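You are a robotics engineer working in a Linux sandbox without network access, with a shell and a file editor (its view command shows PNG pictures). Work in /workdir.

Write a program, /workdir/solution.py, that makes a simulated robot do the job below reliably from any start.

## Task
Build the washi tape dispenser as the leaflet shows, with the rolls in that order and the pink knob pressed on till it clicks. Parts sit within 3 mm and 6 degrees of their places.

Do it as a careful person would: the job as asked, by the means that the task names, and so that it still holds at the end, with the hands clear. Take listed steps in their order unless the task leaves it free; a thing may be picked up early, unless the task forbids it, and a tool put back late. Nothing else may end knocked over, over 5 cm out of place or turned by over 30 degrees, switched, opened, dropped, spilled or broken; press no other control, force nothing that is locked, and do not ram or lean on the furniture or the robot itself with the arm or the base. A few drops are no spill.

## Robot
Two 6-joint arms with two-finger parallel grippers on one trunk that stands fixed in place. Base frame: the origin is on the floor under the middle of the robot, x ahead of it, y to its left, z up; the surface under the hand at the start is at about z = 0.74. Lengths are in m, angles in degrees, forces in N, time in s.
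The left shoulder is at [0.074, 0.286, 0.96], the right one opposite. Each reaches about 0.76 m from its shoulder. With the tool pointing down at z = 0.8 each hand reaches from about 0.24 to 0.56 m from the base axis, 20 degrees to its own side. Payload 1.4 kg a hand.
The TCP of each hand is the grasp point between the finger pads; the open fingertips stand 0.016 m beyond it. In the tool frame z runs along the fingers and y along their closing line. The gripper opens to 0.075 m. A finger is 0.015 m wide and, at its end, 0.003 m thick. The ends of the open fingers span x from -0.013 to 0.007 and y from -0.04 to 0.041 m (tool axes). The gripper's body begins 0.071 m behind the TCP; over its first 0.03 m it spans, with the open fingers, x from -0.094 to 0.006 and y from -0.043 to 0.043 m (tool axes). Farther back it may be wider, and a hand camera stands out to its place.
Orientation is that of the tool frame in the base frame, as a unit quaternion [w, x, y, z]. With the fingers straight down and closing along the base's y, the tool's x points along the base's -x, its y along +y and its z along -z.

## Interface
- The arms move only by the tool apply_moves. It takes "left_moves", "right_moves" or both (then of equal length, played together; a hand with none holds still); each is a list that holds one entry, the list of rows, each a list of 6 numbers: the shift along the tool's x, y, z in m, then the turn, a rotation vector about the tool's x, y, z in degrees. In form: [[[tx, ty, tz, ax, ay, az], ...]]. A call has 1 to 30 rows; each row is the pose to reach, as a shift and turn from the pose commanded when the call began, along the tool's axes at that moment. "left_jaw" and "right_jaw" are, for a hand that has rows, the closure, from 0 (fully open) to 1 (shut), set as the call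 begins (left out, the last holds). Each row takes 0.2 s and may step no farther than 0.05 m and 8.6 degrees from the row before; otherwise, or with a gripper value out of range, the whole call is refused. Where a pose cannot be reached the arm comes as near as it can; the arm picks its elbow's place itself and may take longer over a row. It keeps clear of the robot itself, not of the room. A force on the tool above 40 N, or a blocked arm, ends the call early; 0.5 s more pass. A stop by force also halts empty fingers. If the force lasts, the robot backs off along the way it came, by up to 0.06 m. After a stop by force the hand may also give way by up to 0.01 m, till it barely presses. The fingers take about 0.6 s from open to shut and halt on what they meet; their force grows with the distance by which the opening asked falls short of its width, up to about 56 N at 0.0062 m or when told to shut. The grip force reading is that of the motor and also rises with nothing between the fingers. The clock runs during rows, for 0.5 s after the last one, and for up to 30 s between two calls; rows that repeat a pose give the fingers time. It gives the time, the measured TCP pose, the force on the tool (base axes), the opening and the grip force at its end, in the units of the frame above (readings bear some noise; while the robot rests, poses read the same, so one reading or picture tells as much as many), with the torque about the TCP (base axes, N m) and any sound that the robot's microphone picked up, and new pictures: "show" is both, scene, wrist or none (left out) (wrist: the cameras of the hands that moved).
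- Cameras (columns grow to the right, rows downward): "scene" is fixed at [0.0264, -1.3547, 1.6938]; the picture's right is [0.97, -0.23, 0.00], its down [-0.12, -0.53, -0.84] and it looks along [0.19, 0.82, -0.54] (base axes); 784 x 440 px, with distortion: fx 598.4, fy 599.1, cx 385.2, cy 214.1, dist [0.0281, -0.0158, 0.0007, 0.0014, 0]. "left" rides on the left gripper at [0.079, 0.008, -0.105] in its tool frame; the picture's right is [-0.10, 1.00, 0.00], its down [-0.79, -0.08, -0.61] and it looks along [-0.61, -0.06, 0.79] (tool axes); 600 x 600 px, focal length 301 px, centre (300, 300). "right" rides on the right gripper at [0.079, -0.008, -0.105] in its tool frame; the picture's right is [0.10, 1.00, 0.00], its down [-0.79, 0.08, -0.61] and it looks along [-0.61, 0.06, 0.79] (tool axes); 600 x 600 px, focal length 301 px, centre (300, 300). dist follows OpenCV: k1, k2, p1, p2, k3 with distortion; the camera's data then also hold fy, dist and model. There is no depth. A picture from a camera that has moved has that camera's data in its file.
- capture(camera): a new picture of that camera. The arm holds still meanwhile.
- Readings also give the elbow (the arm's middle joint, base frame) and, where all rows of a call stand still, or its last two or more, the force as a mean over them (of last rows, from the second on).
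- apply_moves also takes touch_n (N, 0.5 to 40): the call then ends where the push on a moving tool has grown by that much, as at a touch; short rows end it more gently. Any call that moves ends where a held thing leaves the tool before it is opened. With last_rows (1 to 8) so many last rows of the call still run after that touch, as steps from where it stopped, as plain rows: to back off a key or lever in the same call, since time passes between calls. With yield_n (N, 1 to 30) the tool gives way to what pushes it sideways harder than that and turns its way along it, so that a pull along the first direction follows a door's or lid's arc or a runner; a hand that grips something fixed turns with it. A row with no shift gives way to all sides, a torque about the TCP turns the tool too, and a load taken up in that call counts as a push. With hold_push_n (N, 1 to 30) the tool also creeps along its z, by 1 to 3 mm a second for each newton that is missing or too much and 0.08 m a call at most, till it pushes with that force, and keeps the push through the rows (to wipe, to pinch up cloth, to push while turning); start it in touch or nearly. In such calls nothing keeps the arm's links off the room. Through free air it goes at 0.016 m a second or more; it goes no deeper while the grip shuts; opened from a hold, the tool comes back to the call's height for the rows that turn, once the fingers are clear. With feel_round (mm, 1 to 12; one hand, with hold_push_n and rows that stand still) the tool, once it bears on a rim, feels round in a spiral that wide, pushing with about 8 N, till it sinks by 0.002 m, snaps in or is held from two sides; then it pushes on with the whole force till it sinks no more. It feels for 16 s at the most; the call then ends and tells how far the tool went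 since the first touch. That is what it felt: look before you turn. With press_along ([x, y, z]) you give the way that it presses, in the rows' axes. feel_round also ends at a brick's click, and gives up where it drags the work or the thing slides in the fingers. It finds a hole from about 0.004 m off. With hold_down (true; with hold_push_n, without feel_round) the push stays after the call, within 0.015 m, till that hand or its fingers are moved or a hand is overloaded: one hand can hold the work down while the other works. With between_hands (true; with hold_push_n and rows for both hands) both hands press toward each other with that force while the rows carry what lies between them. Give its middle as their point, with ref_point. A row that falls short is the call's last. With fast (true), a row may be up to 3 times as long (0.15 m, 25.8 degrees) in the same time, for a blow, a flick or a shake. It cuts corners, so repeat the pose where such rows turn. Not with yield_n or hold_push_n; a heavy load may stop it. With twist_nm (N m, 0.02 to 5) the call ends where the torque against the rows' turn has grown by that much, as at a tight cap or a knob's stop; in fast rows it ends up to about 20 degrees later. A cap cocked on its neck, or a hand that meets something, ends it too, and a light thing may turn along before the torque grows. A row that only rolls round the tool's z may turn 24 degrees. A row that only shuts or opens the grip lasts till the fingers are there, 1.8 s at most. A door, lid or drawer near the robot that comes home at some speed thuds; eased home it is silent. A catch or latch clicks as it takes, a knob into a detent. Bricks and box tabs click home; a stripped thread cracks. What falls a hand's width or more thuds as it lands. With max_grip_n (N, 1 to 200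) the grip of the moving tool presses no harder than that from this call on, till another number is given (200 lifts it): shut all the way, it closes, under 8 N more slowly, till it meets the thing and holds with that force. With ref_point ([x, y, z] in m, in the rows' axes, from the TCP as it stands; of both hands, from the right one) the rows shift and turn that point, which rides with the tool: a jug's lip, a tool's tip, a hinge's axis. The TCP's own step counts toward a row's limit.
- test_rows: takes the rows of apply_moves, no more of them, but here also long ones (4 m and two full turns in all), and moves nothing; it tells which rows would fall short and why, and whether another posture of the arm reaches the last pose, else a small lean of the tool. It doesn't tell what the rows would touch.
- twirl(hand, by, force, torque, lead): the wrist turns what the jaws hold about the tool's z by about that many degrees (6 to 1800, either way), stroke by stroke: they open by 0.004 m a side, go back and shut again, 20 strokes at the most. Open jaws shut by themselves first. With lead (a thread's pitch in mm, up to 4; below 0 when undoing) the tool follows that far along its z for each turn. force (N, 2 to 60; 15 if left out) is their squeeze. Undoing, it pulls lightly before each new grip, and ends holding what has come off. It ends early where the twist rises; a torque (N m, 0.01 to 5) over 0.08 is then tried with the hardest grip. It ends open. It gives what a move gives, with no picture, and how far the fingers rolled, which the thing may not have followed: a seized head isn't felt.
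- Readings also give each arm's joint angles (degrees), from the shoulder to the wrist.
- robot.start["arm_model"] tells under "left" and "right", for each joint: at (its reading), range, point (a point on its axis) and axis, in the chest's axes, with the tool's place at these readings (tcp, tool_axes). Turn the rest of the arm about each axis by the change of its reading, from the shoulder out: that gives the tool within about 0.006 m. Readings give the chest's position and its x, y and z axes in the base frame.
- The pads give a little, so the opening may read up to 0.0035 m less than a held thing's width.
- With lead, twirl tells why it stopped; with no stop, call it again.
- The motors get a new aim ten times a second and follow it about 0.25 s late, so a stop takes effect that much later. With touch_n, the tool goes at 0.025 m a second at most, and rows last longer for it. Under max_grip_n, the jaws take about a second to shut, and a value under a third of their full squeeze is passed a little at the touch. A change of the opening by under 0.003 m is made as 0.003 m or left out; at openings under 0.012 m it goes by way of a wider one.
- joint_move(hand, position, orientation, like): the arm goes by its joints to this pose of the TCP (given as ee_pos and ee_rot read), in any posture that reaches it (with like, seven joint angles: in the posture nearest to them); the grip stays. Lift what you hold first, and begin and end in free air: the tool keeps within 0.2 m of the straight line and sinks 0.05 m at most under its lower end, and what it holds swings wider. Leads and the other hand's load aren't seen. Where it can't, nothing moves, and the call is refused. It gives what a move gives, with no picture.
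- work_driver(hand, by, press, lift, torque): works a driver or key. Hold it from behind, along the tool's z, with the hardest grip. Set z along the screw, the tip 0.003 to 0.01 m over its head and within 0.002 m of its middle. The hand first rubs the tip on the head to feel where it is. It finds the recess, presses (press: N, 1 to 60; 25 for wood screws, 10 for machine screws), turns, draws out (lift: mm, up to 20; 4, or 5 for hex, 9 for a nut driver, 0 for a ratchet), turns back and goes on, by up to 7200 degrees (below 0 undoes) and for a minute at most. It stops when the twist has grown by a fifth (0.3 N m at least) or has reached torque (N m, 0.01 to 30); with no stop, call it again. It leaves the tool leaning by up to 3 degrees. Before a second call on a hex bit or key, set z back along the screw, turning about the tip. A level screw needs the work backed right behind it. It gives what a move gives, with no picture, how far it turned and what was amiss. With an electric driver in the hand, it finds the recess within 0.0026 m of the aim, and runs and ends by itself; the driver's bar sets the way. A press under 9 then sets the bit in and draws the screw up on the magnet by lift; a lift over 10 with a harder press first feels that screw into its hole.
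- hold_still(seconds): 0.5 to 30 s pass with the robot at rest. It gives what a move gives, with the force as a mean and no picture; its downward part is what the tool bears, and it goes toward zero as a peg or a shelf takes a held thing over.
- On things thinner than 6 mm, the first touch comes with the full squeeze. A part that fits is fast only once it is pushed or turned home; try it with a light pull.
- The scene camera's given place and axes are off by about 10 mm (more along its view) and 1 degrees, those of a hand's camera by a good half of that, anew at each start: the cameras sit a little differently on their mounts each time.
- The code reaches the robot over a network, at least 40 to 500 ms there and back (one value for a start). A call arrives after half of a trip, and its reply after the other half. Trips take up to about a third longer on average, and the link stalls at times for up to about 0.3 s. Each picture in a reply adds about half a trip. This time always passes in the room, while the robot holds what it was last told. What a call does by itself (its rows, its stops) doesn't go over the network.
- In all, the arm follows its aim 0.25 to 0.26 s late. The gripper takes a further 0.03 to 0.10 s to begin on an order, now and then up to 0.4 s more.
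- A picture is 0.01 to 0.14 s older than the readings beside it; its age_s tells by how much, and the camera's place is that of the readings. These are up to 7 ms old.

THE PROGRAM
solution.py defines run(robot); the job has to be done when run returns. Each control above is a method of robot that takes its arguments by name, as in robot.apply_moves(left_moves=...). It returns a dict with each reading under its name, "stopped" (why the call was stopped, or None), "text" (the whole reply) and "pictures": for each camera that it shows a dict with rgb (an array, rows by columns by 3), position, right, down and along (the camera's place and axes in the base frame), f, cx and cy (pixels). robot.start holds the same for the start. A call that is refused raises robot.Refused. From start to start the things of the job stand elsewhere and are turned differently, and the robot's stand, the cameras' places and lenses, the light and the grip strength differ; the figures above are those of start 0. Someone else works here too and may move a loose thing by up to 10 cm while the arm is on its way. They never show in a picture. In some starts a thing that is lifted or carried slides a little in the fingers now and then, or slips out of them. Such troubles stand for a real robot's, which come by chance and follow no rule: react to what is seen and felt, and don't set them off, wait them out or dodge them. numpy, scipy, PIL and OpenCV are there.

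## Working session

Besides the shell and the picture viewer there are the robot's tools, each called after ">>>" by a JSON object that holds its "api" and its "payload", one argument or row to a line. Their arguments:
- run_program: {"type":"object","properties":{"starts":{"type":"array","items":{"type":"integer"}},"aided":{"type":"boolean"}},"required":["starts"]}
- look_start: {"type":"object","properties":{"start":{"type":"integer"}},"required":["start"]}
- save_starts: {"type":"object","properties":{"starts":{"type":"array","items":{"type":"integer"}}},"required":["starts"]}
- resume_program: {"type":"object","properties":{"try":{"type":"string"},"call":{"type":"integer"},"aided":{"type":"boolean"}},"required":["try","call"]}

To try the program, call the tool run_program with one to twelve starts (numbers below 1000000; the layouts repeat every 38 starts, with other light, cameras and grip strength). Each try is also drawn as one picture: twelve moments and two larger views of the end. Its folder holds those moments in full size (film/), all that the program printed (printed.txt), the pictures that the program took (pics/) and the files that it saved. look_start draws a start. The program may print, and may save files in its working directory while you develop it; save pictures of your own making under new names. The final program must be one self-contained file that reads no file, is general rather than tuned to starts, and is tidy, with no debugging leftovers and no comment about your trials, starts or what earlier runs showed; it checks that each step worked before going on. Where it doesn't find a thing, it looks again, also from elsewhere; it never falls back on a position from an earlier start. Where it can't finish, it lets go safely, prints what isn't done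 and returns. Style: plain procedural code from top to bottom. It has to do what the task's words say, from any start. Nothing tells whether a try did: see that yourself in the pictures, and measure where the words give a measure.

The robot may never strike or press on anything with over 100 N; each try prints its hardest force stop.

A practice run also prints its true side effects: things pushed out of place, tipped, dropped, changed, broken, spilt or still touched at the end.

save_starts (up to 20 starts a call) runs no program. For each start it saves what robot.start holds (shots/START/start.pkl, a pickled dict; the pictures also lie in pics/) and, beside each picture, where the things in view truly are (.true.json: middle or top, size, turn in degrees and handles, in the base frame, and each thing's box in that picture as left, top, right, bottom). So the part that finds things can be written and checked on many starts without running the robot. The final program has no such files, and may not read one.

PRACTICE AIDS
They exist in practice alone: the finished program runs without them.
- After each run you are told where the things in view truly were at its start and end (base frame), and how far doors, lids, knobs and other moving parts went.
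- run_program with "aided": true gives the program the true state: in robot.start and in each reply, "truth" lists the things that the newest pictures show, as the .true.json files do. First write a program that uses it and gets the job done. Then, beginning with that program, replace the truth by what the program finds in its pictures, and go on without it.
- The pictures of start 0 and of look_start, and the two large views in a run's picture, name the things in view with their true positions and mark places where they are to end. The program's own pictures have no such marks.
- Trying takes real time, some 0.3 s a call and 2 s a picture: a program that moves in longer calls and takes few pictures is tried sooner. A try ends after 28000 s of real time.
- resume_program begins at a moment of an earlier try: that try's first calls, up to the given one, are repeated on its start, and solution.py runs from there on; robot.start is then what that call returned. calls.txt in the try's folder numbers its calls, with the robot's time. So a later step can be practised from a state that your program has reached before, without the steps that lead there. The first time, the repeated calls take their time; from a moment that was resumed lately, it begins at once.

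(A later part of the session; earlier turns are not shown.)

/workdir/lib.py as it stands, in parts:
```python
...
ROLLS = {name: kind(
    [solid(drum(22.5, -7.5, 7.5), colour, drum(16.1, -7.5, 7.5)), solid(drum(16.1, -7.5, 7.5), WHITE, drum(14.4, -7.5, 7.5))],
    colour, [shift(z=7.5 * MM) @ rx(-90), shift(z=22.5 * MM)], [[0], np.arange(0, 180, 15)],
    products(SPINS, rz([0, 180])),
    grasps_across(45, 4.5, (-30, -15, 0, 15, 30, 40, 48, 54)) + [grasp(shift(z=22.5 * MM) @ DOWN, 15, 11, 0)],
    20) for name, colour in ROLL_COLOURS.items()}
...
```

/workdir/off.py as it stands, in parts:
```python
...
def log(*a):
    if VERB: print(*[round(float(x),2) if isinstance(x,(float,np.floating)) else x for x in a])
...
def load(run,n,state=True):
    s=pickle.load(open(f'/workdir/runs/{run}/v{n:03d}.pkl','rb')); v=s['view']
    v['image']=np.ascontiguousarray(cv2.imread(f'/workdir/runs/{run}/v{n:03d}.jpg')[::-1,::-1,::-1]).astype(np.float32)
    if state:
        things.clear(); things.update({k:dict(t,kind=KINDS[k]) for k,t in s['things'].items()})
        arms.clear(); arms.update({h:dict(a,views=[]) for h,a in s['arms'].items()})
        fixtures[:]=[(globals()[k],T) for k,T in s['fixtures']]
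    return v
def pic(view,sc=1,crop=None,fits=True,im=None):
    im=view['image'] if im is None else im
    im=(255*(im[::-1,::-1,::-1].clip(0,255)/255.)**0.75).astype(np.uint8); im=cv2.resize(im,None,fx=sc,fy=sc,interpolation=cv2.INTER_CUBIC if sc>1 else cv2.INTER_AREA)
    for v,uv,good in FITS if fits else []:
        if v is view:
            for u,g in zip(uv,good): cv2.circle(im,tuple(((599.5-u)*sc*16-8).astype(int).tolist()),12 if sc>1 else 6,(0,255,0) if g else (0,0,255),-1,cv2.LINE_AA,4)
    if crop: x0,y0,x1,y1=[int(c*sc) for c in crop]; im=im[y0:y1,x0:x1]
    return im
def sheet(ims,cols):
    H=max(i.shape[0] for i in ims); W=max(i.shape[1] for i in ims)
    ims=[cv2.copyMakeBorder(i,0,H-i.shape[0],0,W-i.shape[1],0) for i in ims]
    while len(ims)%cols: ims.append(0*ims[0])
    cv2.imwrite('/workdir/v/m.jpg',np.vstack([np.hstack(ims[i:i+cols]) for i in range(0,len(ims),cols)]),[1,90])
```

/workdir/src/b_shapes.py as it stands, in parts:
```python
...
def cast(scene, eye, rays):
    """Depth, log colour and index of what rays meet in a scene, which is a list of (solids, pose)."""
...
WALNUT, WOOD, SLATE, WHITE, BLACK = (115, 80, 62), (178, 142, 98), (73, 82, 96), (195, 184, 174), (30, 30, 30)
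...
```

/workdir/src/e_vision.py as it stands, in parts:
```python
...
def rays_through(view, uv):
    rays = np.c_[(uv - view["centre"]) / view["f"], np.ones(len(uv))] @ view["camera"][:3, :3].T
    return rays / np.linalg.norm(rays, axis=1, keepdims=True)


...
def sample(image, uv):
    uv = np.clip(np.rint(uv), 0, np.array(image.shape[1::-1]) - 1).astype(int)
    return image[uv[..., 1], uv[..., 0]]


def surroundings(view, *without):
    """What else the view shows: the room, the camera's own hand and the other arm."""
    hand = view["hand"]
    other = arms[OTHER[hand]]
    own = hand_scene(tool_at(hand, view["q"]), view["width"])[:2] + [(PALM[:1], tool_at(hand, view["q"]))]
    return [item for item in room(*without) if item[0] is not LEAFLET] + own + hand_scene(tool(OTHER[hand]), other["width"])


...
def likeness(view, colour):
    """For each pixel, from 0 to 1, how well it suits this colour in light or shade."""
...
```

```bash
cd /workdir && cat src/e_vision.py src/f_survey.py
```

```text
# ---------------------------------------------------------------- seeing

def view_from(picture, hand):
    arm = arms[hand]
    image = cv2.GaussianBlur(picture["rgb"].astype(np.float32), (0, 0), 0.6)
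    return dict(image=image, f=picture["f"], centre=np.array([picture["cx"], picture["cy"]]) - 0.5, hand=hand,
                q=arm["q"], width=arm["width"], camera=tool(hand) @ arm["mount"])


def snap(robot, hand):
    return log_view(view_from(robot.capture(camera=hand)["pictures"][hand], hand))


def pixels(view, points):
    """Pixels of points given in the camera's frame."""
    return points[..., :2] / np.maximum(points[..., 2:], MM) * view["f"] + view["centre"]


def rays_through(view, uv):
    rays = np.c_[(uv - view["centre"]) / view["f"], np.ones(len(uv))] @ view["camera"][:3, :3].T
    return rays / np.linalg.norm(rays, axis=1, keepdims=True)


def in_picture(view, uv, border=0):
    return ((uv >= border) & (uv <= np.array(view["image"].shape[1::-1]) - 1 - border)).all(-1)


def sample(image, uv):
    uv = np.clip(np.rint(uv), 0, np.array(image.shape[1::-1]) - 1).astype(int)
    return image[uv[..., 1], uv[..., 0]]


def surroundings(view, *without):
    """What else the view shows: the room, the camera's own hand and the other arm."""
    hand = view["hand"]
    other = arms[OTHER[hand]]
    own = hand_scene(tool_at(hand, view["q"]), view["width"])[:2] + [(PALM[:1], tool_at(hand, view["q"]))]
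    return [item for item in room(*without) if item[0] is not LEAFLET] + own + hand_scene(tool(OTHER[hand]), other["width"])


def edges(view, solids, T, others, gap=2 * MM):
    """Points on the edges that should show, their normals in the picture and the step of log colour across them."""
    X, eye = inv(view["camera"]) @ T, view["camera"][:3, 3]
    points, tangents = outline(solids, gap, inv(X)[:3, 3])
    seen = carry(X, points)
    uv = pixels(view, seen)
    along = pixels(view, carry(X, points + 0.1 * MM * tangents)) - uv
    length = np.linalg.norm(along, axis=1)
    keep = (seen[:, 2] > 0.03) & in_picture(view, uv, 4) & (length * seen[:, 2] > 0.02 * MM * view["f"])
    points, seen, uv, normals = points[keep], seen[keep], uv[keep], along[keep, ::-1] * [-1, 1] / length[keep, None]
    scene = [(solids, T)] + others
    keep = cast(scene, eye, rays_through(view, uv))[0] > np.linalg.norm(seen, axis=1) - MM
    points, uv, normals = points[keep], uv[keep], normals[keep]
    beside = uv + np.array([-3, -0.75, 0.75, 3])[:, None, None] * normals
    _, colour, owner = cast(scene, eye, rays_through(view, beside.reshape(-1, 2)))
    steps = np.diff(colour.reshape(4, -1, 3), axis=0)
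    size = np.linalg.norm(steps, axis=2)
    keep = (size[1] > 0.25) & (size[[0, 2]].max(0) < 0.5 * size[1]) & (owner.reshape(4, -1)[1:3] == 0).any(0)
    return points[keep], normals[keep], steps[1, keep]


def edge_hits(view, uv, normals, steps, reach):
    """Along each normal: where the picture has steps of the expected kind, and how strong they are."""
    offsets = np.arange(-reach - 1, reach + 2.0)
    profile = 0
    for aside in (-1.5, 0, 1.5):
        line = (uv + aside * normals[:, ::-1] * [1, -1])[:, None] + offsets[:, None] * normals[:, None]
        profile += cv2.remap(view["image"], line.astype(np.float32), None, cv2.INTER_LINEAR, borderMode=cv2.BORDER_REPLICATE) / 3
    level = cv2.blur(profile, (9, 1), borderType=cv2.BORDER_REPLICATE)[:, 1:-1] if reach > 5 else profile.mean(1, keepdims=True)
    change = (profile[:, 2:] - profile[:, :-2]) / (level + 8)
    wanted = steps - 0.8 * steps.mean(1, keepdims=True)
    wanted /= np.linalg.norm(wanted, axis=1, keepdims=True)
    size = np.linalg.norm(change, axis=2)
    strength = np.sqrt(np.maximum(np.einsum("nlc,nc->nl", change, wanted), 0) * size)
    a, b, c = strength[:, :-2], strength[:, 1:-1], strength[:, 2:]
    peak = (b > a) & (b >= c) & (b > 0.06) & (b > 0.45 * size[:, 1:-1])
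    return (offsets[2:-2] + peak * 0.5 * (a - c) / np.minimum(a - 2 * b + c, -1e-6),
            np.minimum(peak * b / (0.35 * np.linalg.norm(steps, axis=1, keepdims=True)), 1))


def fit(view, solids, expected, others, spread, axes=np.eye(4), reaches=(14, 6, 3), start=None):
    """Moves a model onto its edges in the picture. The spread (mm, degrees) about the expected pose is along the axes.

    Returns the pose and the share of its edges that were found.
    """
    turned = np.kron(np.eye(2), axes[:3, :3].T @ expected[:3, :3])
    prior = turned.T @ np.diag((np.array(spread) * ([MM] * 3 + [DEG] * 3)) ** -2.0) @ turned
    T = expected if start is None else start
    to_camera = inv(view["camera"])
    for reach in reaches:
        points, normals, steps = edges(view, solids, T, others)
        if len(points) < 10:
            return expected, 0.0
        uv = pixels(view, carry(to_camera @ T, points))
        places, strengths = edge_hits(view, uv, normals, steps, reach)
        each = np.arange(len(points))
        for width in np.geomspace(0.7 * reach, max(1, reach / 6), 6):
            X = to_camera @ T
            seen = carry(X, points)
            misses = places - ((pixels(view, seen) - uv) * normals).sum(1, keepdims=True)
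            scores = strengths / (1 + (misses / width) ** 2) ** 2
            best = scores.argmax(1)
            miss, weight = misses[each, best], scores[each, best] / width**2
            pull = np.c_[normals, -(normals * seen[:, :2]).sum(1) / seen[:, 2]] * view["f"] / seen[:, 2:] @ X[:3, :3]
            J = np.c_[pull, np.cross(points, pull)]
            T = T @ pose(np.linalg.solve(J.T @ (J * weight[:, None]) + prior, J.T @ (weight * miss) - prior @ unpose(inv(expected) @ T)))
    good = (abs(miss) < 1.2) & (strengths[each, best] > 0.2)
    log_fit(view, T, points, good)
    return T, float(good.mean())


def best_of(view, solids, T, candidates, others):
    """Among many poses near T, the one whose edges lie best on the picture's."""
    level = np.log(cv2.GaussianBlur(view["image"], (0, 0), 2.4) + 10)
    slopes = np.stack([cv2.Sobel(level, -1, 1, 0), cv2.Sobel(level, -1, 0, 1)], -1).reshape(*level.shape[:2], 6) / 8
    points, normals, steps = edges(view, solids, T, others, 5 * MM)
    if len(points) < 10:
        return T
    wanted = (steps[:, :, None] * normals[:, None]).reshape(-1, 6) / np.linalg.norm(steps, axis=1, keepdims=True)
    scores = [np.clip((sample(slopes, pixels(view, carry(batch, points))) * wanted).sum(2), 0, 0.07).mean(1)
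              for batch in np.array_split(inv(view["camera"]) @ candidates, len(candidates) // 500 + 1)]
    return candidates[np.concatenate(scores).argmax()]


def likeness(view, colour):
    """For each pixel, from 0 to 1, how well it suits this colour in light or shade."""
    if colour not in view:
        difference = np.log(view["image"] + 5) - np.log(np.array(colour, np.float32) + 5)
        brightness = difference.mean(2)
        tint = np.linalg.norm(difference - brightness[..., None], axis=2)
        darkest, tolerance = {WHITE: (-0.85, 0.16), WOOD: (-1.6, 0.24)}.get(colour, (-1.2, 0.23))
        view[colour] = (brightness > darkest) * (brightness < (0.3 if colour == WALNUT else 0.6)) / (1 + (tint / tolerance) ** 6)
    return view[colour]


def coloured(view, what, T, others):
    """The share of the thing that is in sight, and how well that part has its colour."""
    uv = pixels(view, carry(inv(view["camera"]) @ T, what["inner"]))
    rays = rays_through(view, uv)
    _, colour, owner = cast([(what["solids"], T)] + others, view["camera"][:3, 3], rays)
    tint = colour - np.log(what["colour"])
    seen = in_picture(view, uv) & (owner == 0)
    own = seen & (np.ptp(tint, axis=1) < 0.01)
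    return seen.mean(), sample(likeness(view, what["colour"]), uv[own]).mean() if own.sum() > 4 else 0.0


def guesses(view, what, rest, yaws, count):
    """Scores and poses, best first, at which the outline of a resting thing would enclose its colour in the picture."""
    match, eye = likeness(view, what["colour"]), view["camera"][:3, 3]
    size = what["inner"].std(0).max()
    stride = 3 if size < 0.04 else 4
    uv = np.argwhere(cv2.blur(match, (21, 21) if what["hollow"] else (3, 3))[::stride, ::stride] > 0.1)[:, ::-1] * stride
    rays = rays_through(view, uv)
    rays = rays[rays[:, 2] < -0.25]
    spots = eye + rays * ((rest[2, 3] - eye[2]) / rays[:, 2:])
    spots = spots[may_lie(what, spots)]
    spots = spots[::len(spots) // 4000 + 1]
    around = np.array([np.cos(np.arange(16) * np.pi / 8), np.sin(np.arange(16) * np.pi / 8)])
    corners = np.vstack([body["corners"] for body in what["solids"]])
    to_camera, found, chosen = inv(view["camera"]), [], []
    centres = carry(to_camera, spots)[:, None]
    for turned in rz(yaws) @ rest:
        R = to_camera[:3, :3] @ turned[:3, :3]
        score = sample(match, pixels(view, centres + what["inner"] @ R.T)).mean(1)
        likely = np.flatnonzero(score > 0.45)
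        rim = pixels(view, centres[likely] + corners @ R.T)
        ring = np.take_along_axis(rim, (rim @ around).argmax(1)[..., None], 1) + 3.5 * around.T
        score = score[likely] - 0.8 * np.where(in_picture(view, ring), sample(match, ring), 0.5).mean(1)
        found += [(score[k], shift(*(spots[likely[k]] - turned[:3, 3])) @ turned) for k in np.argsort(-score)[:30]]
    for score, T in sorted(found, key=lambda item: -item[0]):
        if score > 0.35 and len(chosen) < count and all(np.linalg.norm((T - U)[:3, 3]) > 2 * size for _, U in chosen):
            chosen.append((score, T))
    return chosen


def may_lie(what, spots):
    """Whether a thing may be at these points: in front of the leaflet, and on the board if it looks like the table."""
    x, y = spots[:, 0], spots[:, 1]
    base = things["base"]["pose"]
    if base is None:
        return (x > 0.3) & (x < 0.72) & (abs(y) < 0.35)
    if what["colour"] == WOOD:
        return outside(BOARD[0], carry(inv(base), spots) * [1, 1, 0]) < 5 * MM
    return (x > 0.15) & (x < base[0, 3] + 0.13) & (abs(y - base[1, 3]) < 0.55)


# ---------------------------------------------------------------- calibration
# The readings are off by joint offsets, a shifted foot and a shifted camera. The open fingers in the picture tell
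# where the camera sits, and pictures of the dispenser's base from several sides tell the rest.

def begin(robot):
    start = robot.start
    for hand in HANDS:
        axes, picture = start["arm_model"][hand]["point"], start["pictures"][hand]
        foot = shift(*(np.array(start["chest position"]) + [axes[0][0], axes[0][1], axes[1][2]]))
        camera = shift(*picture["position"])
        camera[:3, :3] = Rotation.from_matrix(np.c_[picture["right"], picture["down"], picture["along"]]).as_matrix()
        mount = inv(read_pose(start, hand)) @ camera
        arms[hand] = dict(foot=foot, true_foot=foot, offsets=np.zeros(6), mount=mount, given_mount=mount, q=np.zeros(6),
                          park=angles(inv(foot) @ shift(0.28, 0.47 * SIDE[hand], 0.97) @ DOWN), views=[])
    note(start)
    kinds = {"base": BASE, "dowel": DOWEL, "left cheek": CHEEK, "right cheek": CHEEK, "bar": BAR, "knob": KNOB, **ROLLS}
    things.update({name: dict(kind=what, pose=None, hand=None, grip=None) for name, what in kinds.items()})
    fixtures[:] = [(PLATFORM, shift(z=arms["left"]["foot"][2, 3])), (TABLE, shift(0.6, 0, BOARD_TOP))]
    for hand in HANDS:
        take_aim(robot, hand)


def place_base(T):
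    things["base"]["pose"] = T
    fixtures[2:4] = [(BOARD, T), (LEAFLET, T)]


def rough_base(view, expected):
    """The base's pose in a view whose camera may be some degrees off."""
    X = inv(view["camera"]) @ expected
    sight = X[:3, 3] / np.linalg.norm(X[:3, 3])
    grid = np.arange(-0.17, 0.171, 0.012)
    turns = products(products(turn(0, grid), turn(1, grid)), np.array([pose(np.r_[0, 0, 0, sight * a * DEG]) for a in (-7, -3.5, 0, 3.5, 7)]))
    others = surroundings(view, "base")[-6:]
    T = best_of(view, BASE["solids"], expected, view["camera"] @ turns @ X, [(BOARD, expected)] + others)
    found = []
    for pockets in (0, 1, -1):
        start = T @ shift(y=pockets * POCKET_PITCH)
        found.append(fit(view, BASE["solids"], expected, [(BOARD, start)] + others, (20, 20, 20, 6, 6, 6), reaches=(16, 10, 6, 3, 3), start=start))
        if found[-1][1] > 0.93:
            break
    return max(found, key=lambda item: item[1])


def find_base(robot, hand):
    for x, y, pitch in ((0.38, 0.06, 18), (0.46, 0.0, 25), (0.36, 0.2, 15), (0.3, -0.03, 10)):
        travel(robot, hand, shift(x, y * SIDE[hand], 0.98) @ ry(-pitch) @ DOWN)
        view = snap(robot, hand)
        found = [rough_base(view, T) for _, T in guesses(view, BASE, shift(z=BOARD_TOP), BASE["yaws"][0], 2)]
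        T, share = max(found, key=lambda item: item[1], default=(None, 0))
        log("first base view", share)
        if share > 0.8:
            arms[hand]["views"].append(dict(view, base=inv(view["camera"]) @ T))
            return T
    raise Failed("the dispenser's base is not in sight")


def base_views(hand, count):
    """Tool poses that show the base, as unlike each other as the arm allows."""
    turns = products(products(rz(np.arange(-100, 101, 20)), ry(-np.arange(-10, 51, 15))), rx([-25, 0, 25]) @ DOWN)
    tools = shift(*things["base"]["pose"][:3, 3]) @ products(turns, shift(x=[-0.015, -0.03], z=[-0.12, -0.19]))
    q = angles_for(hand, tools)
    q = q[(leeway(hand, q) > 8) & (tools[:, 2, 3] > BOARD_TOP + 0.10)]
    q = q[arm_clearance(hand, q, FULL_OPENING, obstacles(hand)) > 0.025]
    chosen = [arms[hand]["q"]]
    for _ in range(count):
        chosen.append(q[np.linalg.norm((q[:, None] - chosen) * [2, 1, 1, 1, 1.5, 0.7], axis=2).min(1).argmax()])
    return tool_at(hand, np.array(sorted(chosen[1:], key=lambda q: q[5])))


def calibrate_mount(hand, views):
    """The camera's place on the hand, from the fingers' outline in the mean of some views."""
    arm = arms[hand]
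    view = dict(views[0], image=np.mean([view["image"] for view in views], 0), camera=arm["given_mount"])
    shapes = [[hull(body["corners"] / MM + [0, s * view["width"] / 2 / MM, 0]) for body in FINGERS[s]] for s in (1, -1)]
    tips, roots = [[solid(shape, BLACK) for finger in shapes for shape in finger[part]] for part in (slice(2), slice(2, 3))]
    across, along = np.arange(-14, 15) * MM, np.arange(-20, 21, 2) * MM
    shifts = view["camera"] @ shift(*np.meshgrid(across, across, along)).reshape(-1, 4, 4) @ inv(view["camera"])
    T = best_of(view, tips, shift(), shifts, [(roots + PALM[:1], shift())])
    T, share = fit(view, tips, shift(), [(roots + PALM[:1], T)], (6, 6, 8, 0.4, 0.4, 0.4), reaches=(5, 3, 3), start=T)
    arm["finger_mount"] = inv(T) @ arm["given_mount"] if share > 0.5 else None
    log("mount", hand, share, unpose(inv(arm["given_mount"]) @ inv(T) @ arm["given_mount"]) / ([MM] * 3 + [DEG] * 3))


def calibrate():
    """Fits both arms' errors and the base's place to all views of the base."""
    base = things["base"]["pose"]
    scale = np.r_[np.tile([3 * DEG] * 6 + [9 * MM] * 3 + [0.4 * DEG] * 3 + [4 * MM] * 3 + [0.5 * DEG] * 3, 2), 0.1, 0.1, 10 * DEG]
    hands = [hand for hand in HANDS if arms[hand]["views"]]
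    angles_seen = {hand: np.array([view["q"] for view in arms[hand]["views"]]) for hand in hands}
    bases_seen = {hand: np.array([view["base"] for view in arms[hand]["views"]]) for hand in hands}

    def adopt(x):
        for hand, errors in zip(HANDS, (x * scale)[:36].reshape(2, 3, 6)):
            arm = arms[hand]
            arm.update(offsets=errors[0], true_foot=arm["foot"] @ pose(errors[1]), mount=arm["given_mount"] @ pose(errors[2]))
        dx, dy, yaw = (x * scale)[36:]
        return shift(base[0, 3] + dx, base[1, 3] + dy, BOARD_TOP) @ turn(2, yaw)

    def misfit(x):
        T, misses = adopt(x), [x]
        for hand in hands:
            arm = arms[hand]
            seen = tool_at(hand, angles_seen[hand]) @ arm["mount"] @ bases_seen[hand]
            misses.append((unpose(inv(T) @ seen) / ([1.0 * MM] * 3 + [0.3 * DEG] * 3)).ravel())
            if arm.get("finger_mount") is not None:
                misses.append(unpose(inv(arm["mount"]) @ arm["finger_mount"]) / ([0.7 * MM] * 3 + [0.3 * DEG] * 3))
        return np.concatenate(misses)

    result = least_squares(misfit, np.zeros(39), loss="soft_l1", f_scale=2.0, max_nfev=25)
    place_base(adopt(result.x))
    log("calibrated", np.sqrt(np.mean(result.fun[39:] ** 2)), things["base"]["pose"][:3, 3] / MM)


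def calibrate_arm(robot, hand):
    arm = arms[hand]
    T = find_base(robot, hand)
    if things["base"]["pose"] is None:
        place_base(shift(T[0, 3], T[1, 3], BOARD_TOP))
    calibrate()
    views = []
    for target in base_views(hand, 6):
        travel(robot, hand, target)
        view = snap(robot, hand)
        views.append(view)
        T, share = rough_base(view, things["base"]["pose"])
        log("base view", share)
        if share > 0.8:
            arm["views"].append(dict(view, base=inv(view["camera"]) @ T))
            calibrate()
    calibrate_mount(hand, views)
    calibrate()


# ---------------------------------------------------------------- finding the parts

def measure(view, name, expected, spread, axes=np.eye(4), reaches=(14, 6, 3)):
    """A thing's pose near where it is expected, and from 0 to 1 how surely it is there."""
    what, others = things[name]["kind"], surroundings(view, name)
    T, share = fit(view, what["solids"], expected, others, spread, axes, reaches)
    in_sight, match = coloured(view, what, T, others)
    log("measure", name, share, in_sight, match, unpose(T @ shift(*-expected[:3, 3]) @ inv(expected @ shift(*-expected[:3, 3])))[3:] / DEG, (T - expected)[:3, 3] / MM)
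    return T, share * min(1, match / 0.7) * min(1, in_sight / 0.4)


def spot(views, name, heights=(0,)):
    """Searches views for a thing that lies about. Notes its pose and tells whether it was found."""
    what, best, best_pose = things[name]["kind"], 0.55, None
    taken = [(other["kind"]["solids"], where(key)) for key, other in things.items() if key != name and other["pose"] is not None]
    for height in heights:
        for rest, yaws in zip(what["rests"], what["yaws"]):
            found = [(score - 0.5 * np.linalg.norm((T - view["camera"])[:3, 3]), view, T) for view in views
                     for score, T in guesses(view, what, shift(z=BOARD_TOP + height) @ rest, yaws, 4 if what["colour"] == WOOD else 2)
                     if clearance(carry(T, what["inner"]), taken).min() > -4 * MM]
            for _, view, T in sorted(found, key=lambda item: -item[0])[:5]:
                T, sureness = measure(view, name, T, (10, 10, 4, 10, 10, 10), reaches=(8, 5, 3))
                if sureness > best:
                    best, best_pose = sureness, T
                if best > 0.85:
                    break
            if best > 0.75:
                break
    log("spot", name, best, None if best_pose is None else best_pose[:3, 3] / MM)
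    if best_pose is not None:
        things[name]["pose"] = best_pose
    return best_pose is not None


def overviews(robot, hand, places):
    """Views of the table from places given as (x, y) from the base, towards this hand's side, and the tool's pitch."""
    base, views = things["base"]["pose"], []
    for x, y, pitch in places:
        target = shift(min(base[0, 3] + x, 0.56), base[1, 3] + y * SIDE[hand], 0.96) @ ry(-pitch) @ DOWN
        try:
            travel(robot, hand, target)
        except Failed:
            continue
        views.append(snap(robot, hand))
    return views


def survey(robot):
    views = []
    for hand in HANDS:
        park(robot, OTHER[hand])
        calibrate_arm(robot, hand)
        views += overviews(robot, hand, [(-0.17, 0.06, 0), (-0.02, 0.22, 20), (-0.17, 0.28, 0)])
    for view in views:
        view["camera"] = tool_at(view["hand"], view["q"]) @ arms[view["hand"]]["mount"]
    for name in list(things)[1:]:
        spot(views, name)
    cheeks = [things[hand + " cheek"] for hand in HANDS]
    if all(cheek["pose"] is not None for cheek in cheeks) and cheeks[0]["pose"][1, 3] < cheeks[1]["pose"][1, 3]:
        cheeks[0]["pose"], cheeks[1]["pose"] = cheeks[1]["pose"], cheeks[0]["pose"]
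    for name, stand in (("left cheek", CHEEK_HOLDER), ("right cheek", CHEEK_HOLDER), ("dowel", DOWEL_RESTS)):
        if things[name]["pose"] is not None:
            T = where(name)
            fixtures.append((stand, shift(*T[:3, 3]) @ turn(2, np.arctan2(-T[0, 1], T[1, 1]))))
```

```bash
cd /workdir && cat src/z_debug.py show.py off.py exp/survey.py
```

```text
# DEBUG
import pickle, time, os
np.set_printoptions(precision=2, suppress=True, linewidth=200)
DBG = dict(n=0, f=None, t0=time.time(), clock=0, calls=0, truth={})
def log(*a):
    if DBG['f'] is None: DBG['f'] = open('log.txt', 'w', buffering=1)
    print(f"[{DBG['calls']} {DBG['clock']:.0f}s {time.time()-DBG['t0']:.0f}r]", *[round(float(x), 2) if isinstance(x, (float, np.floating)) else x for x in a], file=DBG['f'])
def log_reply(hand, reply):
    DBG['clock'] = reply['clock']
    extra = [l for l in reply['text'].split('\n') if not l.startswith(('left_', 'right_', 'chest', 'clock', 'left joints allow', 'right joints allow', 'stops so far'))]
    if extra: log('TEXT', hand, extra)
    for k in reply:
        if 'sound' in k or 'heard' in k: log('KEY', k, reply[k])
def log_view(view):
    view['n'] = DBG['n']; DBG['n'] += 1
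    log('VIEW', view['n'], view['hand'])
    cv2.imwrite(f"v{view['n']:03d}.jpg", view['image'][::-1, ::-1, ::-1].clip(0, 255).astype(np.uint8), [1, 95])
    state = dict(view={k: v for k, v in view.items() if k != 'image'}, things={n: {k: v for k, v in t.items() if k != 'kind'} for n, t in things.items()},
                 arms={h: {k: v for k, v in a.items() if k != 'views'} for h, a in arms.items()}, fixtures=[([k for k, v in globals().items() if v is s][0], T) for s, T in fixtures], calls=DBG['calls'])
    pickle.dump(state, open(f"v{view['n']:03d}.pkl", 'wb'))
    return view
def log_fit(view, T, points, good):
    if 'n' not in view: return
    with open(f"v{view['n']:03d}.fit", 'ab') as f: pickle.dump((pixels(view, carry(inv(view['camera']) @ T, points)), good), f)
class Counting:
    def __init__(s, r): s.r = r; s.start = r.start; s.Refused = r.Refused
    def __getattr__(s, k):
        f = getattr(s.r, k)
        def g(*a, **b):
            DBG['calls'] += 1
            return f(*a, **b)
        return g
import sys,pickle,cv2,numpy as np,os
# show.py run cols scale n[:x0,y0,x1,y1] ...
run,cols,sc=sys.argv[1],int(sys.argv[2]),float(sys.argv[3]); ims=[]
for a in sys.argv[4:]:
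    n,*c=a.split(':'); raw=n.endswith('r'); n=int(n.rstrip('r')); im=cv2.imread(f'runs/{run}/v{n:03d}.jpg'); im=(255*(im/255.)**0.75).astype(np.uint8)
    im=cv2.resize(im,None,fx=sc,fy=sc,interpolation=cv2.INTER_CUBIC if sc>1 else cv2.INTER_AREA)
    if os.path.exists(f'runs/{run}/v{n:03d}.fit') and not raw:
        f=open(f'runs/{run}/v{n:03d}.fit','rb')
        while True:
            try: uv,good=pickle.load(f)
            except EOFError: break
            for u,g in zip(uv,good): cv2.circle(im,tuple(((599.5-u)*sc*16-8).astype(int).tolist()),12 if sc>1 else 6,(0,255,0) if g else (0,0,255),-1,cv2.LINE_AA,4)
    if c:
        x0,y0,x1,y1=[int(int(v)*sc) for v in c[0].split(',')]; im=im[y0:y1,x0:x1].copy()
    cv2.putText(im,str(n),(4,18),0,0.6,(255,255,0),2); ims.append(im)
H=max(i.shape[0] for i in ims); W=max(i.shape[1] for i in ims)
ims=[cv2.copyMakeBorder(i,0,H-i.shape[0],0,W-i.shape[1],0) for i in ims]
while len(ims)%cols: ims.append(0*ims[0])
cv2.imwrite('v/m.jpg',np.vstack([np.hstack(ims[i:i+cols]) for i in range(0,len(ims),cols)]),[1,90])
import os,sys
exec(open('/workdir/lib.py').read())
FITS=[]
def log(*a):
    if VERB: print(*[round(float(x),2) if isinstance(x,(float,np.floating)) else x for x in a])
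VERB=False
def log_fit(view,T,points,good): FITS.append((view,pixels(view,carry(inv(view['camera'])@T,points)),good))
KINDS={"base": BASE, "dowel": DOWEL, "left cheek": CHEEK, "right cheek": CHEEK, "bar": BAR, "knob": KNOB, **ROLLS}
def load(run,n,state=True):
    s=pickle.load(open(f'/workdir/runs/{run}/v{n:03d}.pkl','rb')); v=s['view']
    v['image']=np.ascontiguousarray(cv2.imread(f'/workdir/runs/{run}/v{n:03d}.jpg')[::-1,::-1,::-1]).astype(np.float32)
    if state:
        things.clear(); things.update({k:dict(t,kind=KINDS[k]) for k,t in s['things'].items()})
        arms.clear(); arms.update({h:dict(a,views=[]) for h,a in s['arms'].items()})
        fixtures[:]=[(globals()[k],T) for k,T in s['fixtures']]
    return v
def pic(view,sc=1,crop=None,fits=True,im=None):
    im=view['image'] if im is None else im
    im=(255*(im[::-1,::-1,::-1].clip(0,255)/255.)**0.75).astype(np.uint8); im=cv2.resize(im,None,fx=sc,fy=sc,interpolation=cv2.INTER_CUBIC if sc>1 else cv2.INTER_AREA)
    for v,uv,good in FITS if fits else []:
        if v is view:
            for u,g in zip(uv,good): cv2.circle(im,tuple(((599.5-u)*sc*16-8).astype(int).tolist()),12 if sc>1 else 6,(0,255,0) if g else (0,0,255),-1,cv2.LINE_AA,4)
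    if crop: x0,y0,x1,y1=[int(c*sc) for c in crop]; im=im[y0:y1,x0:x1]
    return im
def sheet(ims,cols):
    H=max(i.shape[0] for i in ims); W=max(i.shape[1] for i in ims)
    ims=[cv2.copyMakeBorder(i,0,H-i.shape[0],0,W-i.shape[1],0) for i in ims]
    while len(ims)%cols: ims.append(0*ims[0])
    cv2.imwrite('/workdir/v/m.jpg',np.vstack([np.hstack(ims[i:i+cols]) for i in range(0,len(ims),cols)]),[1,90])
def run(robot):
    robot=Counting(robot); begin(robot); survey(robot)
    for n,t in things.items(): log(n, None if t['pose'] is None else (t['pose'][:3,3]*1000,t['pose'][:3,1]))
    pickle.dump({n:t['pose'] for n,t in things.items()},open('found.pkl','wb'))
    pickle.dump({h:[{k:v[k] for k in('q','base','n')} for v in a['views']] for h,a in arms.items()},open('cal.pkl','wb'))
```

View /workdir/start0/pics/000_scene.png

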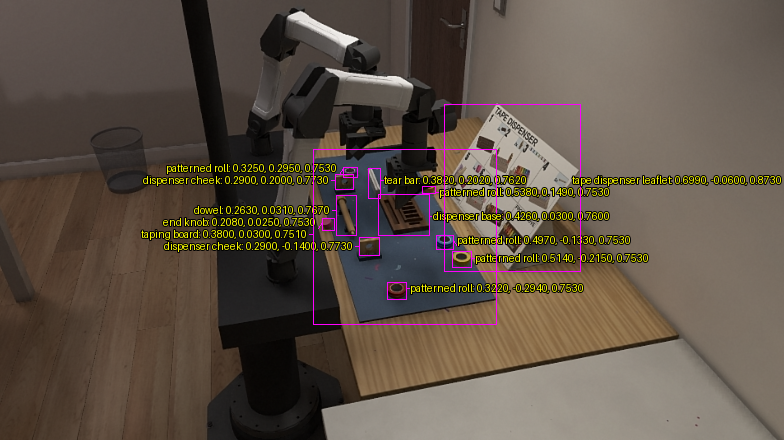

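```bash
cd /workdir && cat runs/010_start14/log.txt | tail -60; python3 show.py 010_start14 3 0.75 7 8 9 17 18 19
```

```text
[32 50s 43r] base view 0.99
[32 50s 43r] calibrated 0.46 [577.07 137.3  746.  ]
[34 53s 45r] VIEW 14 right
[34 53s 45r] base view 0.97
[34 53s 46r] calibrated 0.5 [576.14 135.03 746.  ]
[36 56s 48r] VIEW 15 right
[36 56s 48r] base view 0.99
[36 56s 48r] calibrated 0.53 [576.29 134.77 746.  ]
[38 58s 50r] VIEW 16 right
[38 58s 50r] base view 1.0
[38 58s 51r] calibrated 0.59 [575.83 133.03 746.  ]
[38 58s 51r] mount right 1.0 [ -1.53  -0.65 -11.26   0.05  -0.2   -0.45]
[38 58s 51r] calibrated 0.63 [576.25 134.35 746.  ]
[40 62s 54r] VIEW 17 right
[40 62s 60r] measure dowel 0.88 1.0 1.0 [ 1.35 -0.14  0.94] [-1.02 -0.26 -0.43]
[40 62s 60r] spot dowel 0.88 [409.93 132.66 766.57]
[40 62s 61r] measure left cheek 0.84 1.0 1.0 [0.81 0.19 0.55] [-0.73  0.98 -2.87]
[40 62s 62r] measure left cheek 0.81 1.0 0.99 [ 0.86 -0.08 -9.26] [-0.46 -1.36 -3.05]
[40 62s 62r] measure left cheek 0.87 1.0 0.98 [-0.59  0.02  0.55] [-0.92 -1.13 -2.74]
[40 62s 62r] spot left cheek 0.87 [436.5  303.28 777.76]
[40 62s 63r] measure right cheek 0.81 1.0 0.99 [ 0.86 -0.08 -9.26] [-0.46 -1.36 -3.05]
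[40 62s 63r] measure right cheek 0.82 1.0 0.97 [-0.42  0.54  0.38] [ 0.04  2.22 -2.02]
[40 62s 63r] measure right cheek 0.15 1.0 0.9 [ 0.12 -0.83 -0.12] [8.34 0.01 1.93]
[40 62s 63r] measure right cheek 0.18 1.0 0.96 [-3.62 -4.78  3.31] [6.01 1.32 0.79]
[40 62s 63r] measure right cheek 0.1 1.0 0.9 [ 2.65 -0.06 -1.64] [10.15  2.81  1.99]
[40 62s 63r] spot right cheek 0.82 [439.74 -38.26 778.48]
[40 62s 66r] measure bar 0.36 1.0 0.79 [11.72  6.88  6.05] [-4.02  0.78 -0.87]
[40 62s 66r] measure bar 0.46 1.0 0.76 [6.29 4.25 3.79] [-2.59 -0.8   1.55]
[40 62s 66r] measure bar 0.08 1.0 0.5 [0.11 0.   0.52] [0.1  2.03 0.14]
[40 62s 66r] measure bar 0.93 0.69 0.37 [0.9  0.59 6.65] [-4.82 -1.9  -1.98]
[40 62s 70r] measure bar 0.22 1.0 0.57 [ 0.22 -5.91 -8.33] [3.71 1.8  1.08]
[40 62s 70r] measure bar 0.55 1.0 0.41 [-4.1  13.24  3.54] [ 6.71 -5.56  1.22]
[40 62s 70r] measure bar 0.09 1.0 0.44 [ 0.11 -0.16 -1.09] [ 1.19  0.87 -0.08]
[40 62s 70r] measure bar 0.51 0.79 0.47 [-0.03  5.31  1.39] [-6.39 -5.71 -1.55]
[40 62s 70r] spot bar 0.55 None
[40 62s 70r] measure knob 0.79 1.0 1.0 [-3.92 -1.72 -0.04] [-1.03  0.13 -1.24]
[40 62s 70r] measure knob 0.91 1.0 0.97 [  1.4  -21.38   1.22] [-1.22  0.2  -2.6 ]
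[40 62s 70r] spot knob 0.91 [356.44 168.69 752.15]
[40 62s 70r] spot red 0.55 None
[40 62s 70r] spot orange 0.55 None
[40 62s 71r] spot yellow 0.55 None
[40 62s 71r] measure green 0.97 1.0 0.86 [ 0.42 -0.09 -0.03] [-1.27  0.07 -0.16]
[40 62s 71r] spot green 0.97 [676.32 314.09 753.34]
[40 62s 71r] measure blue 0.79 1.0 0.93 [-3.13 10.54 -0.27] [-3.88  0.66 -2.1 ]
[40 62s 71r] measure blue 0.98 1.0 0.74 [-0.47  0.14  0.28] [-1.87  1.57 -1.49]
[40 62s 71r] spot blue 0.98 [511.5  -65.9  752.01]
[40 62s 71r] measure purple 0.97 1.0 0.83 [0.35 0.35 1.12] [ 2.75  3.48 -0.53]
[40 62s 71r] spot purple 0.97 [395.41 380.86 752.97]
[40 62s 71r] base (array([576.25, 134.35, 746.  ]), array([-0.01,  1.  ,  0.  ]))
[40 62s 71r] dowel (array([409.93, 132.66, 766.57]), array([-0.02,  1.  ,  0.02]))
[40 62s 71r] left cheek (array([436.5 , 303.28, 777.76]), array([-0.01,  1.  , -0.01]))
[40 62s 71r] right cheek (array([439.74, -38.26, 778.48]), array([-0.01,  1.  , -0.01]))
[40 62s 71r] bar None
[40 62s 71r] knob (array([356.44, 168.69, 752.15]), array([ 0.36,  0.03, -0.93]))
[40 62s 71r] red None
[40 62s 71r] orange None
[40 62s 71r] yellow None
[40 62s 71r] green (array([676.32, 314.09, 753.34]), array([ 0.  ,  0.01, -1.  ]))
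[40 62s 71r] blue (array([511.5 , -65.9 , 752.01]), array([-0.  , -0.01, -1.  ]))
[40 62s 71r] purple (array([395.41, 380.86, 752.97]), array([-0.01,  0.01, -1.  ]))[ WARN:0@0.058] global loadsave.cpp:275 findDecoder imread_('runs/010_start14/v018.jpg'): can't open/read file: check file path/integrity
Traceback (most recent call last):
  File "/workdir/show.py", line 5, in <module>
    n,*c=a.split(':'); raw=n.endswith('r'); n=int(n.rstrip('r')); im=cv2.imread(f'runs/{run}/v{n:03d}.jpg'); im=(255*(im/255.)**0.75).astype(np.uint8)
                                                                                                                      ~~^~~~~
TypeError: unsupported operand type(s) for /: 'NoneType' and 'float'
```

```bash
cd /workdir && python3 show.py 010_start14 2 1 7 8 9 17
```

```text
(no output)
```

View /workdir/v/m.jpg

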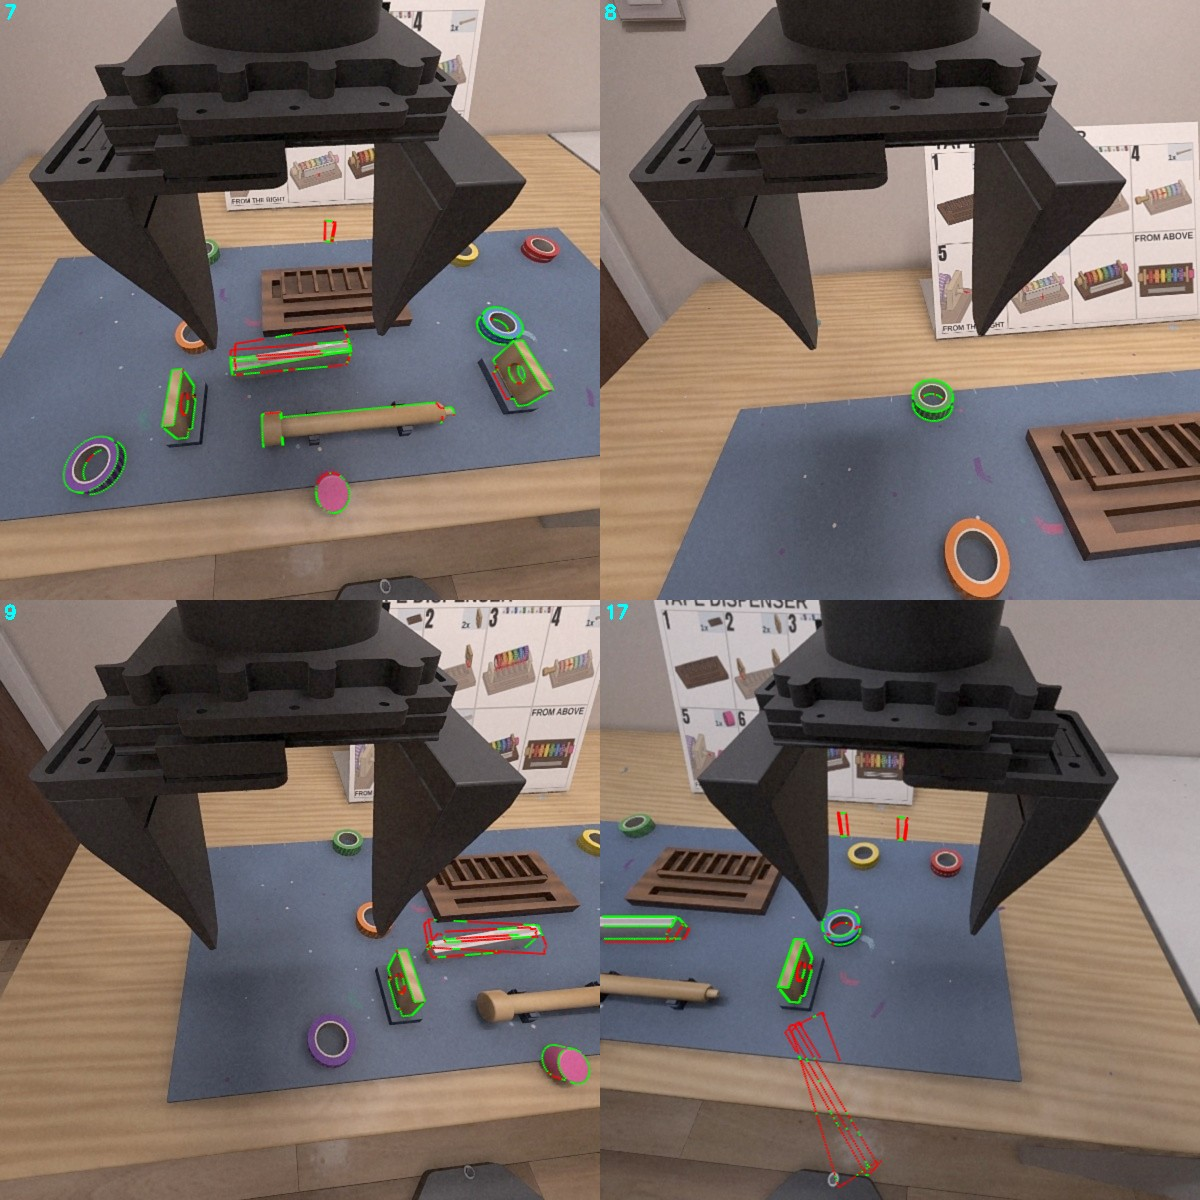

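```bash
cd /workdir && cat > /tmp/t.py <<'E'
exec(open('/workdir/off.py').read())
v=load('010_start14',17)
ims=[pic(v)]
for n in ('red','yellow'):
    m=likeness(v,ROLLS[n]['colour']); ims.append(pic(v,im=np.dstack([m]*3)*255))
v2=load('010_start14',8,False)
m=likeness(v2,ROLLS['orange']['colour']); ims.append(pic(v2,im=np.dstack([m]*3)*255))
m=likeness(v,WHITE); ims.append(pic(v,im=np.dstack([m]*3)*255))
m=likeness(v,WOOD); ims.append(pic(v,im=np.dstack([m]*3)*255))
sheet([cv2.resize(i,None,fx=.7,fy=.7) for i in ims],3)
im=v['image'][::-1,::-1]
print(im[262,335:360:3], im[250,255:275:3]); print(v2['image'][::-1,::-1][555,350:360:3])
E
python3 /tmp/t.py
```

```text
[[144.  56.  55.]
 [124.  94.  94.]
 [ 38.  45.  53.]
 [ 45.  48.  65.]
 [ 44.  46.  59.]
 [ 43.  45.  58.]
 [ 51.  52.  47.]
 [174. 133. 129.]
 [141.  46.  50.]] [[ 90.  78.  62.]
 [ 39.  35.  36.]
 [ 41.  39.  40.]
 [ 42.  41.  37.]
 [ 47.  46.  44.]
 [ 47.  42.  38.]
 [193. 173. 120.]]
[[194.  92.  43.]
 [179. 100.  59.]
 [146. 128. 118.]
 [ 67.  65.  76.]]
```

View /workdir/v/m.jpg

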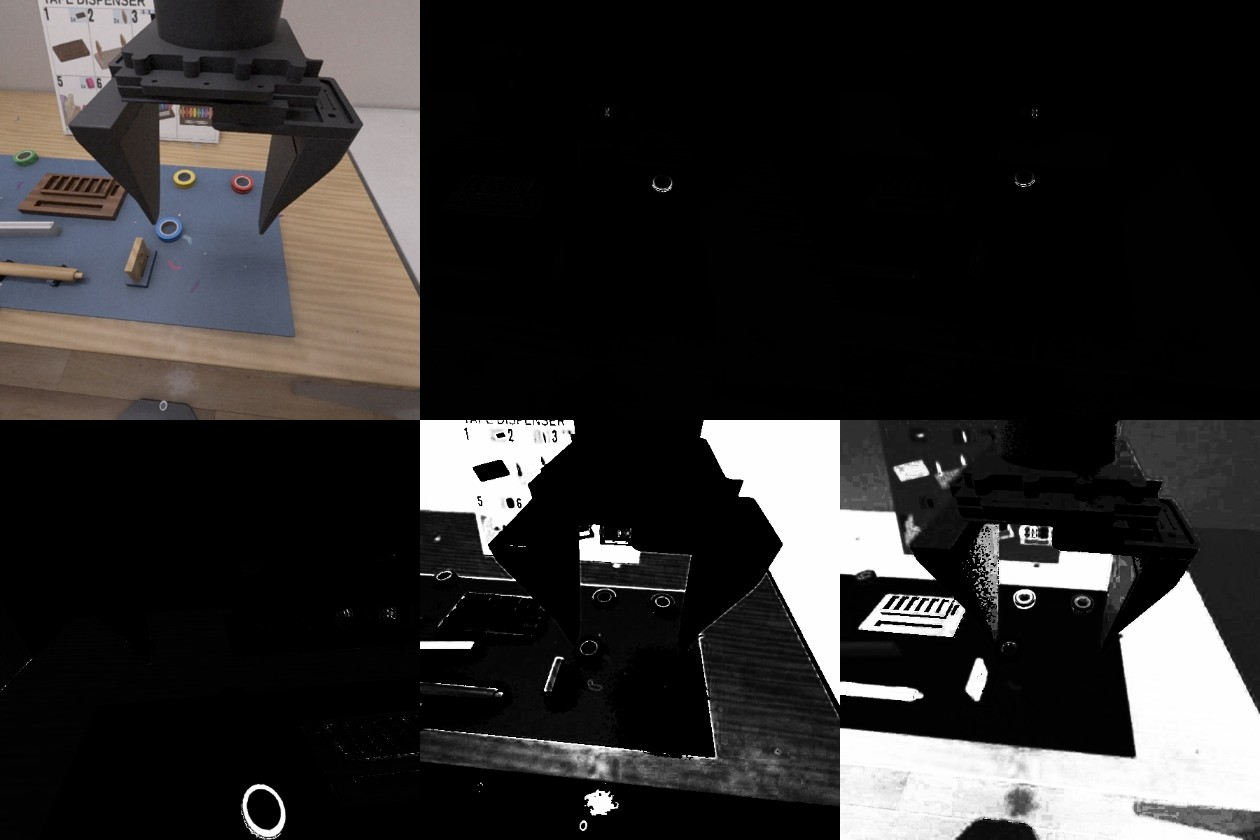

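```bash
cd /workdir && cat > /tmp/t.py <<'E'
exec(open('/workdir/off.py').read())
import glob
for run in ['010_start0','010_start6','010_start7','010_start14','010_start18','010_start29']:
    N=len(glob.glob(f'runs/{run}/v*.pkl'))
    for n in (0,3,7,10,13,17):
        v=load(run,min(n+1,N-1))
        uv=np.array(np.meshgrid(np.arange(10,600,12),np.arange(10,600,12))).reshape(2,-1).T
        sc=surroundings(v)
        _,c,o=cast(sc,v['camera'][:3,3],rays_through(v,uv))
        out=[]
        for col in (SLATE,WALNUT):
            m=np.abs(c-np.log(col)).max(1)<0.01
            out.append(np.median(sample(v['image'],uv[m]),0) if m.sum()>5 else None)
        print(run,n+1,v['hand'],out)
E
python3 /tmp/t.py
```

```text
010_start0 1 left [array([71., 78., 89.], dtype=float32), array([74. , 64. , 48.5], dtype=float32)]
010_start0 4 left [array([78., 86., 99.], dtype=float32), array([100.,  78.,  66.], dtype=float32)]
010_start0 8 left [array([64., 72., 85.], dtype=float32), array([90. , 65.5, 51.5], dtype=float32)]
010_start0 11 right [array([73., 81., 94.], dtype=float32), array([76., 61., 49.], dtype=float32)]
010_start0 14 right [array([61., 67., 75.], dtype=float32), array([85. , 59. , 45.5], dtype=float32)]
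010_start0 18 right [array([67., 75., 88.], dtype=float32), array([89., 64., 50.], dtype=float32)]
010_start6 1 left [array([ 89.,  95., 107.], dtype=float32), array([92. , 66. , 47.5], dtype=float32)]
010_start6 4 left [array([ 89.,  94., 104.], dtype=float32), array([115.,  87.,  69.], dtype=float32)]
010_start6 8 left [array([ 82.,  90., 102.], dtype=float32), array([122.,  87.,  64.], dtype=float32)]
010_start6 11 right [array([ 87.,  93., 103.], dtype=float32), array([93., 74., 57.], dtype=float32)]
010_start6 14 right [array([79. , 85. , 92.5], dtype=float32), array([96., 74., 57.], dtype=float32)]
010_start6 18 right [array([70., 77., 86.], dtype=float32), array([92., 66., 46.], dtype=float32)]
010_start7 1 left [array([73., 76., 83.], dtype=float32), array([77., 61., 50.], dtype=float32)]
010_start7 4 left [array([72., 78., 86.], dtype=float32), array([95., 69., 50.], dtype=float32)]
010_start7 8 left [array([66., 72., 83.], dtype=float32), array([93. , 68.5, 50. ], dtype=float32)]
010_start7 11 right [array([71., 76., 84.], dtype=float32), array([90. , 68. , 51.5], dtype=float32)]
010_start7 14 right [array([78., 87., 98.], dtype=float32), array([102.,  71.,  52.], dtype=float32)]
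010_start7 18 right [array([74., 82., 93.], dtype=float32), array([87.5, 67.5, 52. ], dtype=float32)]
010_start14 1 left [array([65., 68., 81.], dtype=float32), array([87.5, 62.5, 47. ], dtype=float32)]
010_start14 4 left [array([72., 74., 88.], dtype=float32), array([97. , 71.5, 60. ], dtype=float32)]
010_start14 8 left [array([71., 76., 93.], dtype=float32), array([105.,  73.,  60.], dtype=float32)]
010_start14 11 right [array([64., 72., 91.], dtype=float32), array([72., 56., 49.], dtype=float32)]
010_start14 14 right [array([62. , 68. , 82.5], dtype=float32), array([85.5, 62. , 54. ], dtype=float32)]
010_start14 18 right [array([65., 73., 92.], dtype=float32), array([73., 57., 43.], dtype=float32)]
010_start18 1 left [array([71., 76., 85.], dtype=float32), array([54., 51., 44.], dtype=float32)]
010_start18 4 left [array([77., 82., 93.], dtype=float32), array([97.5, 71. , 55.5], dtype=float32)]
010_start18 8 left [array([67., 70., 80.], dtype=float32), array([95., 66., 49.], dtype=float32)]
010_start18 11 right [array([ 82.,  90., 105.], dtype=float32), array([56.5, 32.5, 22. ], dtype=float32)]
010_start18 14 right [array([75. , 82. , 92.5], dtype=float32), array([106.,  72.,  54.], dtype=float32)]
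010_start18 18 right [array([77., 83., 94.], dtype=float32), array([106.5,  76. ,  59. ], dtype=float32)]
010_start29 1 left [array([71., 74., 80.], dtype=float32), array([89., 68., 56.], dtype=float32)]
010_start29 4 left [array([ 75.,  84., 101.], dtype=float32), array([89., 66., 48.], dtype=float32)]
010_start29 8 left [array([76., 83., 96.], dtype=float32), array([96., 68., 49.], dtype=float32)]
010_start29 11 right [array([ 73.,  80., 104.], dtype=float32), array([83. , 63.5, 59. ], dtype=float32)]
010_start29 14 right [array([ 79.,  87., 107.], dtype=float32), array([94., 72., 65.], dtype=float32)]
010_start29 18 right [array([ 88.,  98., 125.], dtype=float32), array([88., 72., 62.], dtype=float32)]
```

```bash
cd /workdir && cat > /tmp/t.py <<'E'
exec(open('/workdir/off.py').read())
v=load('010_start14',7)
im=v['image'][::-1,::-1]
print(im[335:385:2,290])
ims=[pic(v,3,(200,300,400,420))]
v=load('010_start18',7); ims.append(pic(v,1))
v=load('010_start6',7); ims.append(pic(v,1))
v=load('010_start0',7); ims.append(pic(v,1))
sheet(ims,2)
E
python3 /tmp/t.py
```

```text
[[ 42.  41.  47.]
 [ 52.  55.  64.]
 [ 55.  55.  67.]
 [ 60.  60.  72.]
 [ 57.  59.  72.]
 [ 56.  58.  70.]
 [ 57.  56.  62.]
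 [150. 141. 142.]
 [189. 175. 172.]
 [117. 103. 100.]
 [118. 105.  99.]
 [129. 116. 110.]
 [145. 131. 130.]
 [ 71.  59.  59.]
 [ 65.  55.  56.]
 [ 58.  52.  52.]
 [ 47.  43.  42.]
 [ 50.  46.  47.]
 [ 42.  40.  45.]
 [ 38.  38.  46.]
 [ 41.  44.  53.]
 [ 42.  45.  54.]
 [ 48.  51.  58.]
 [ 46.  49.  58.]
 [ 47.  50.  59.]]
```

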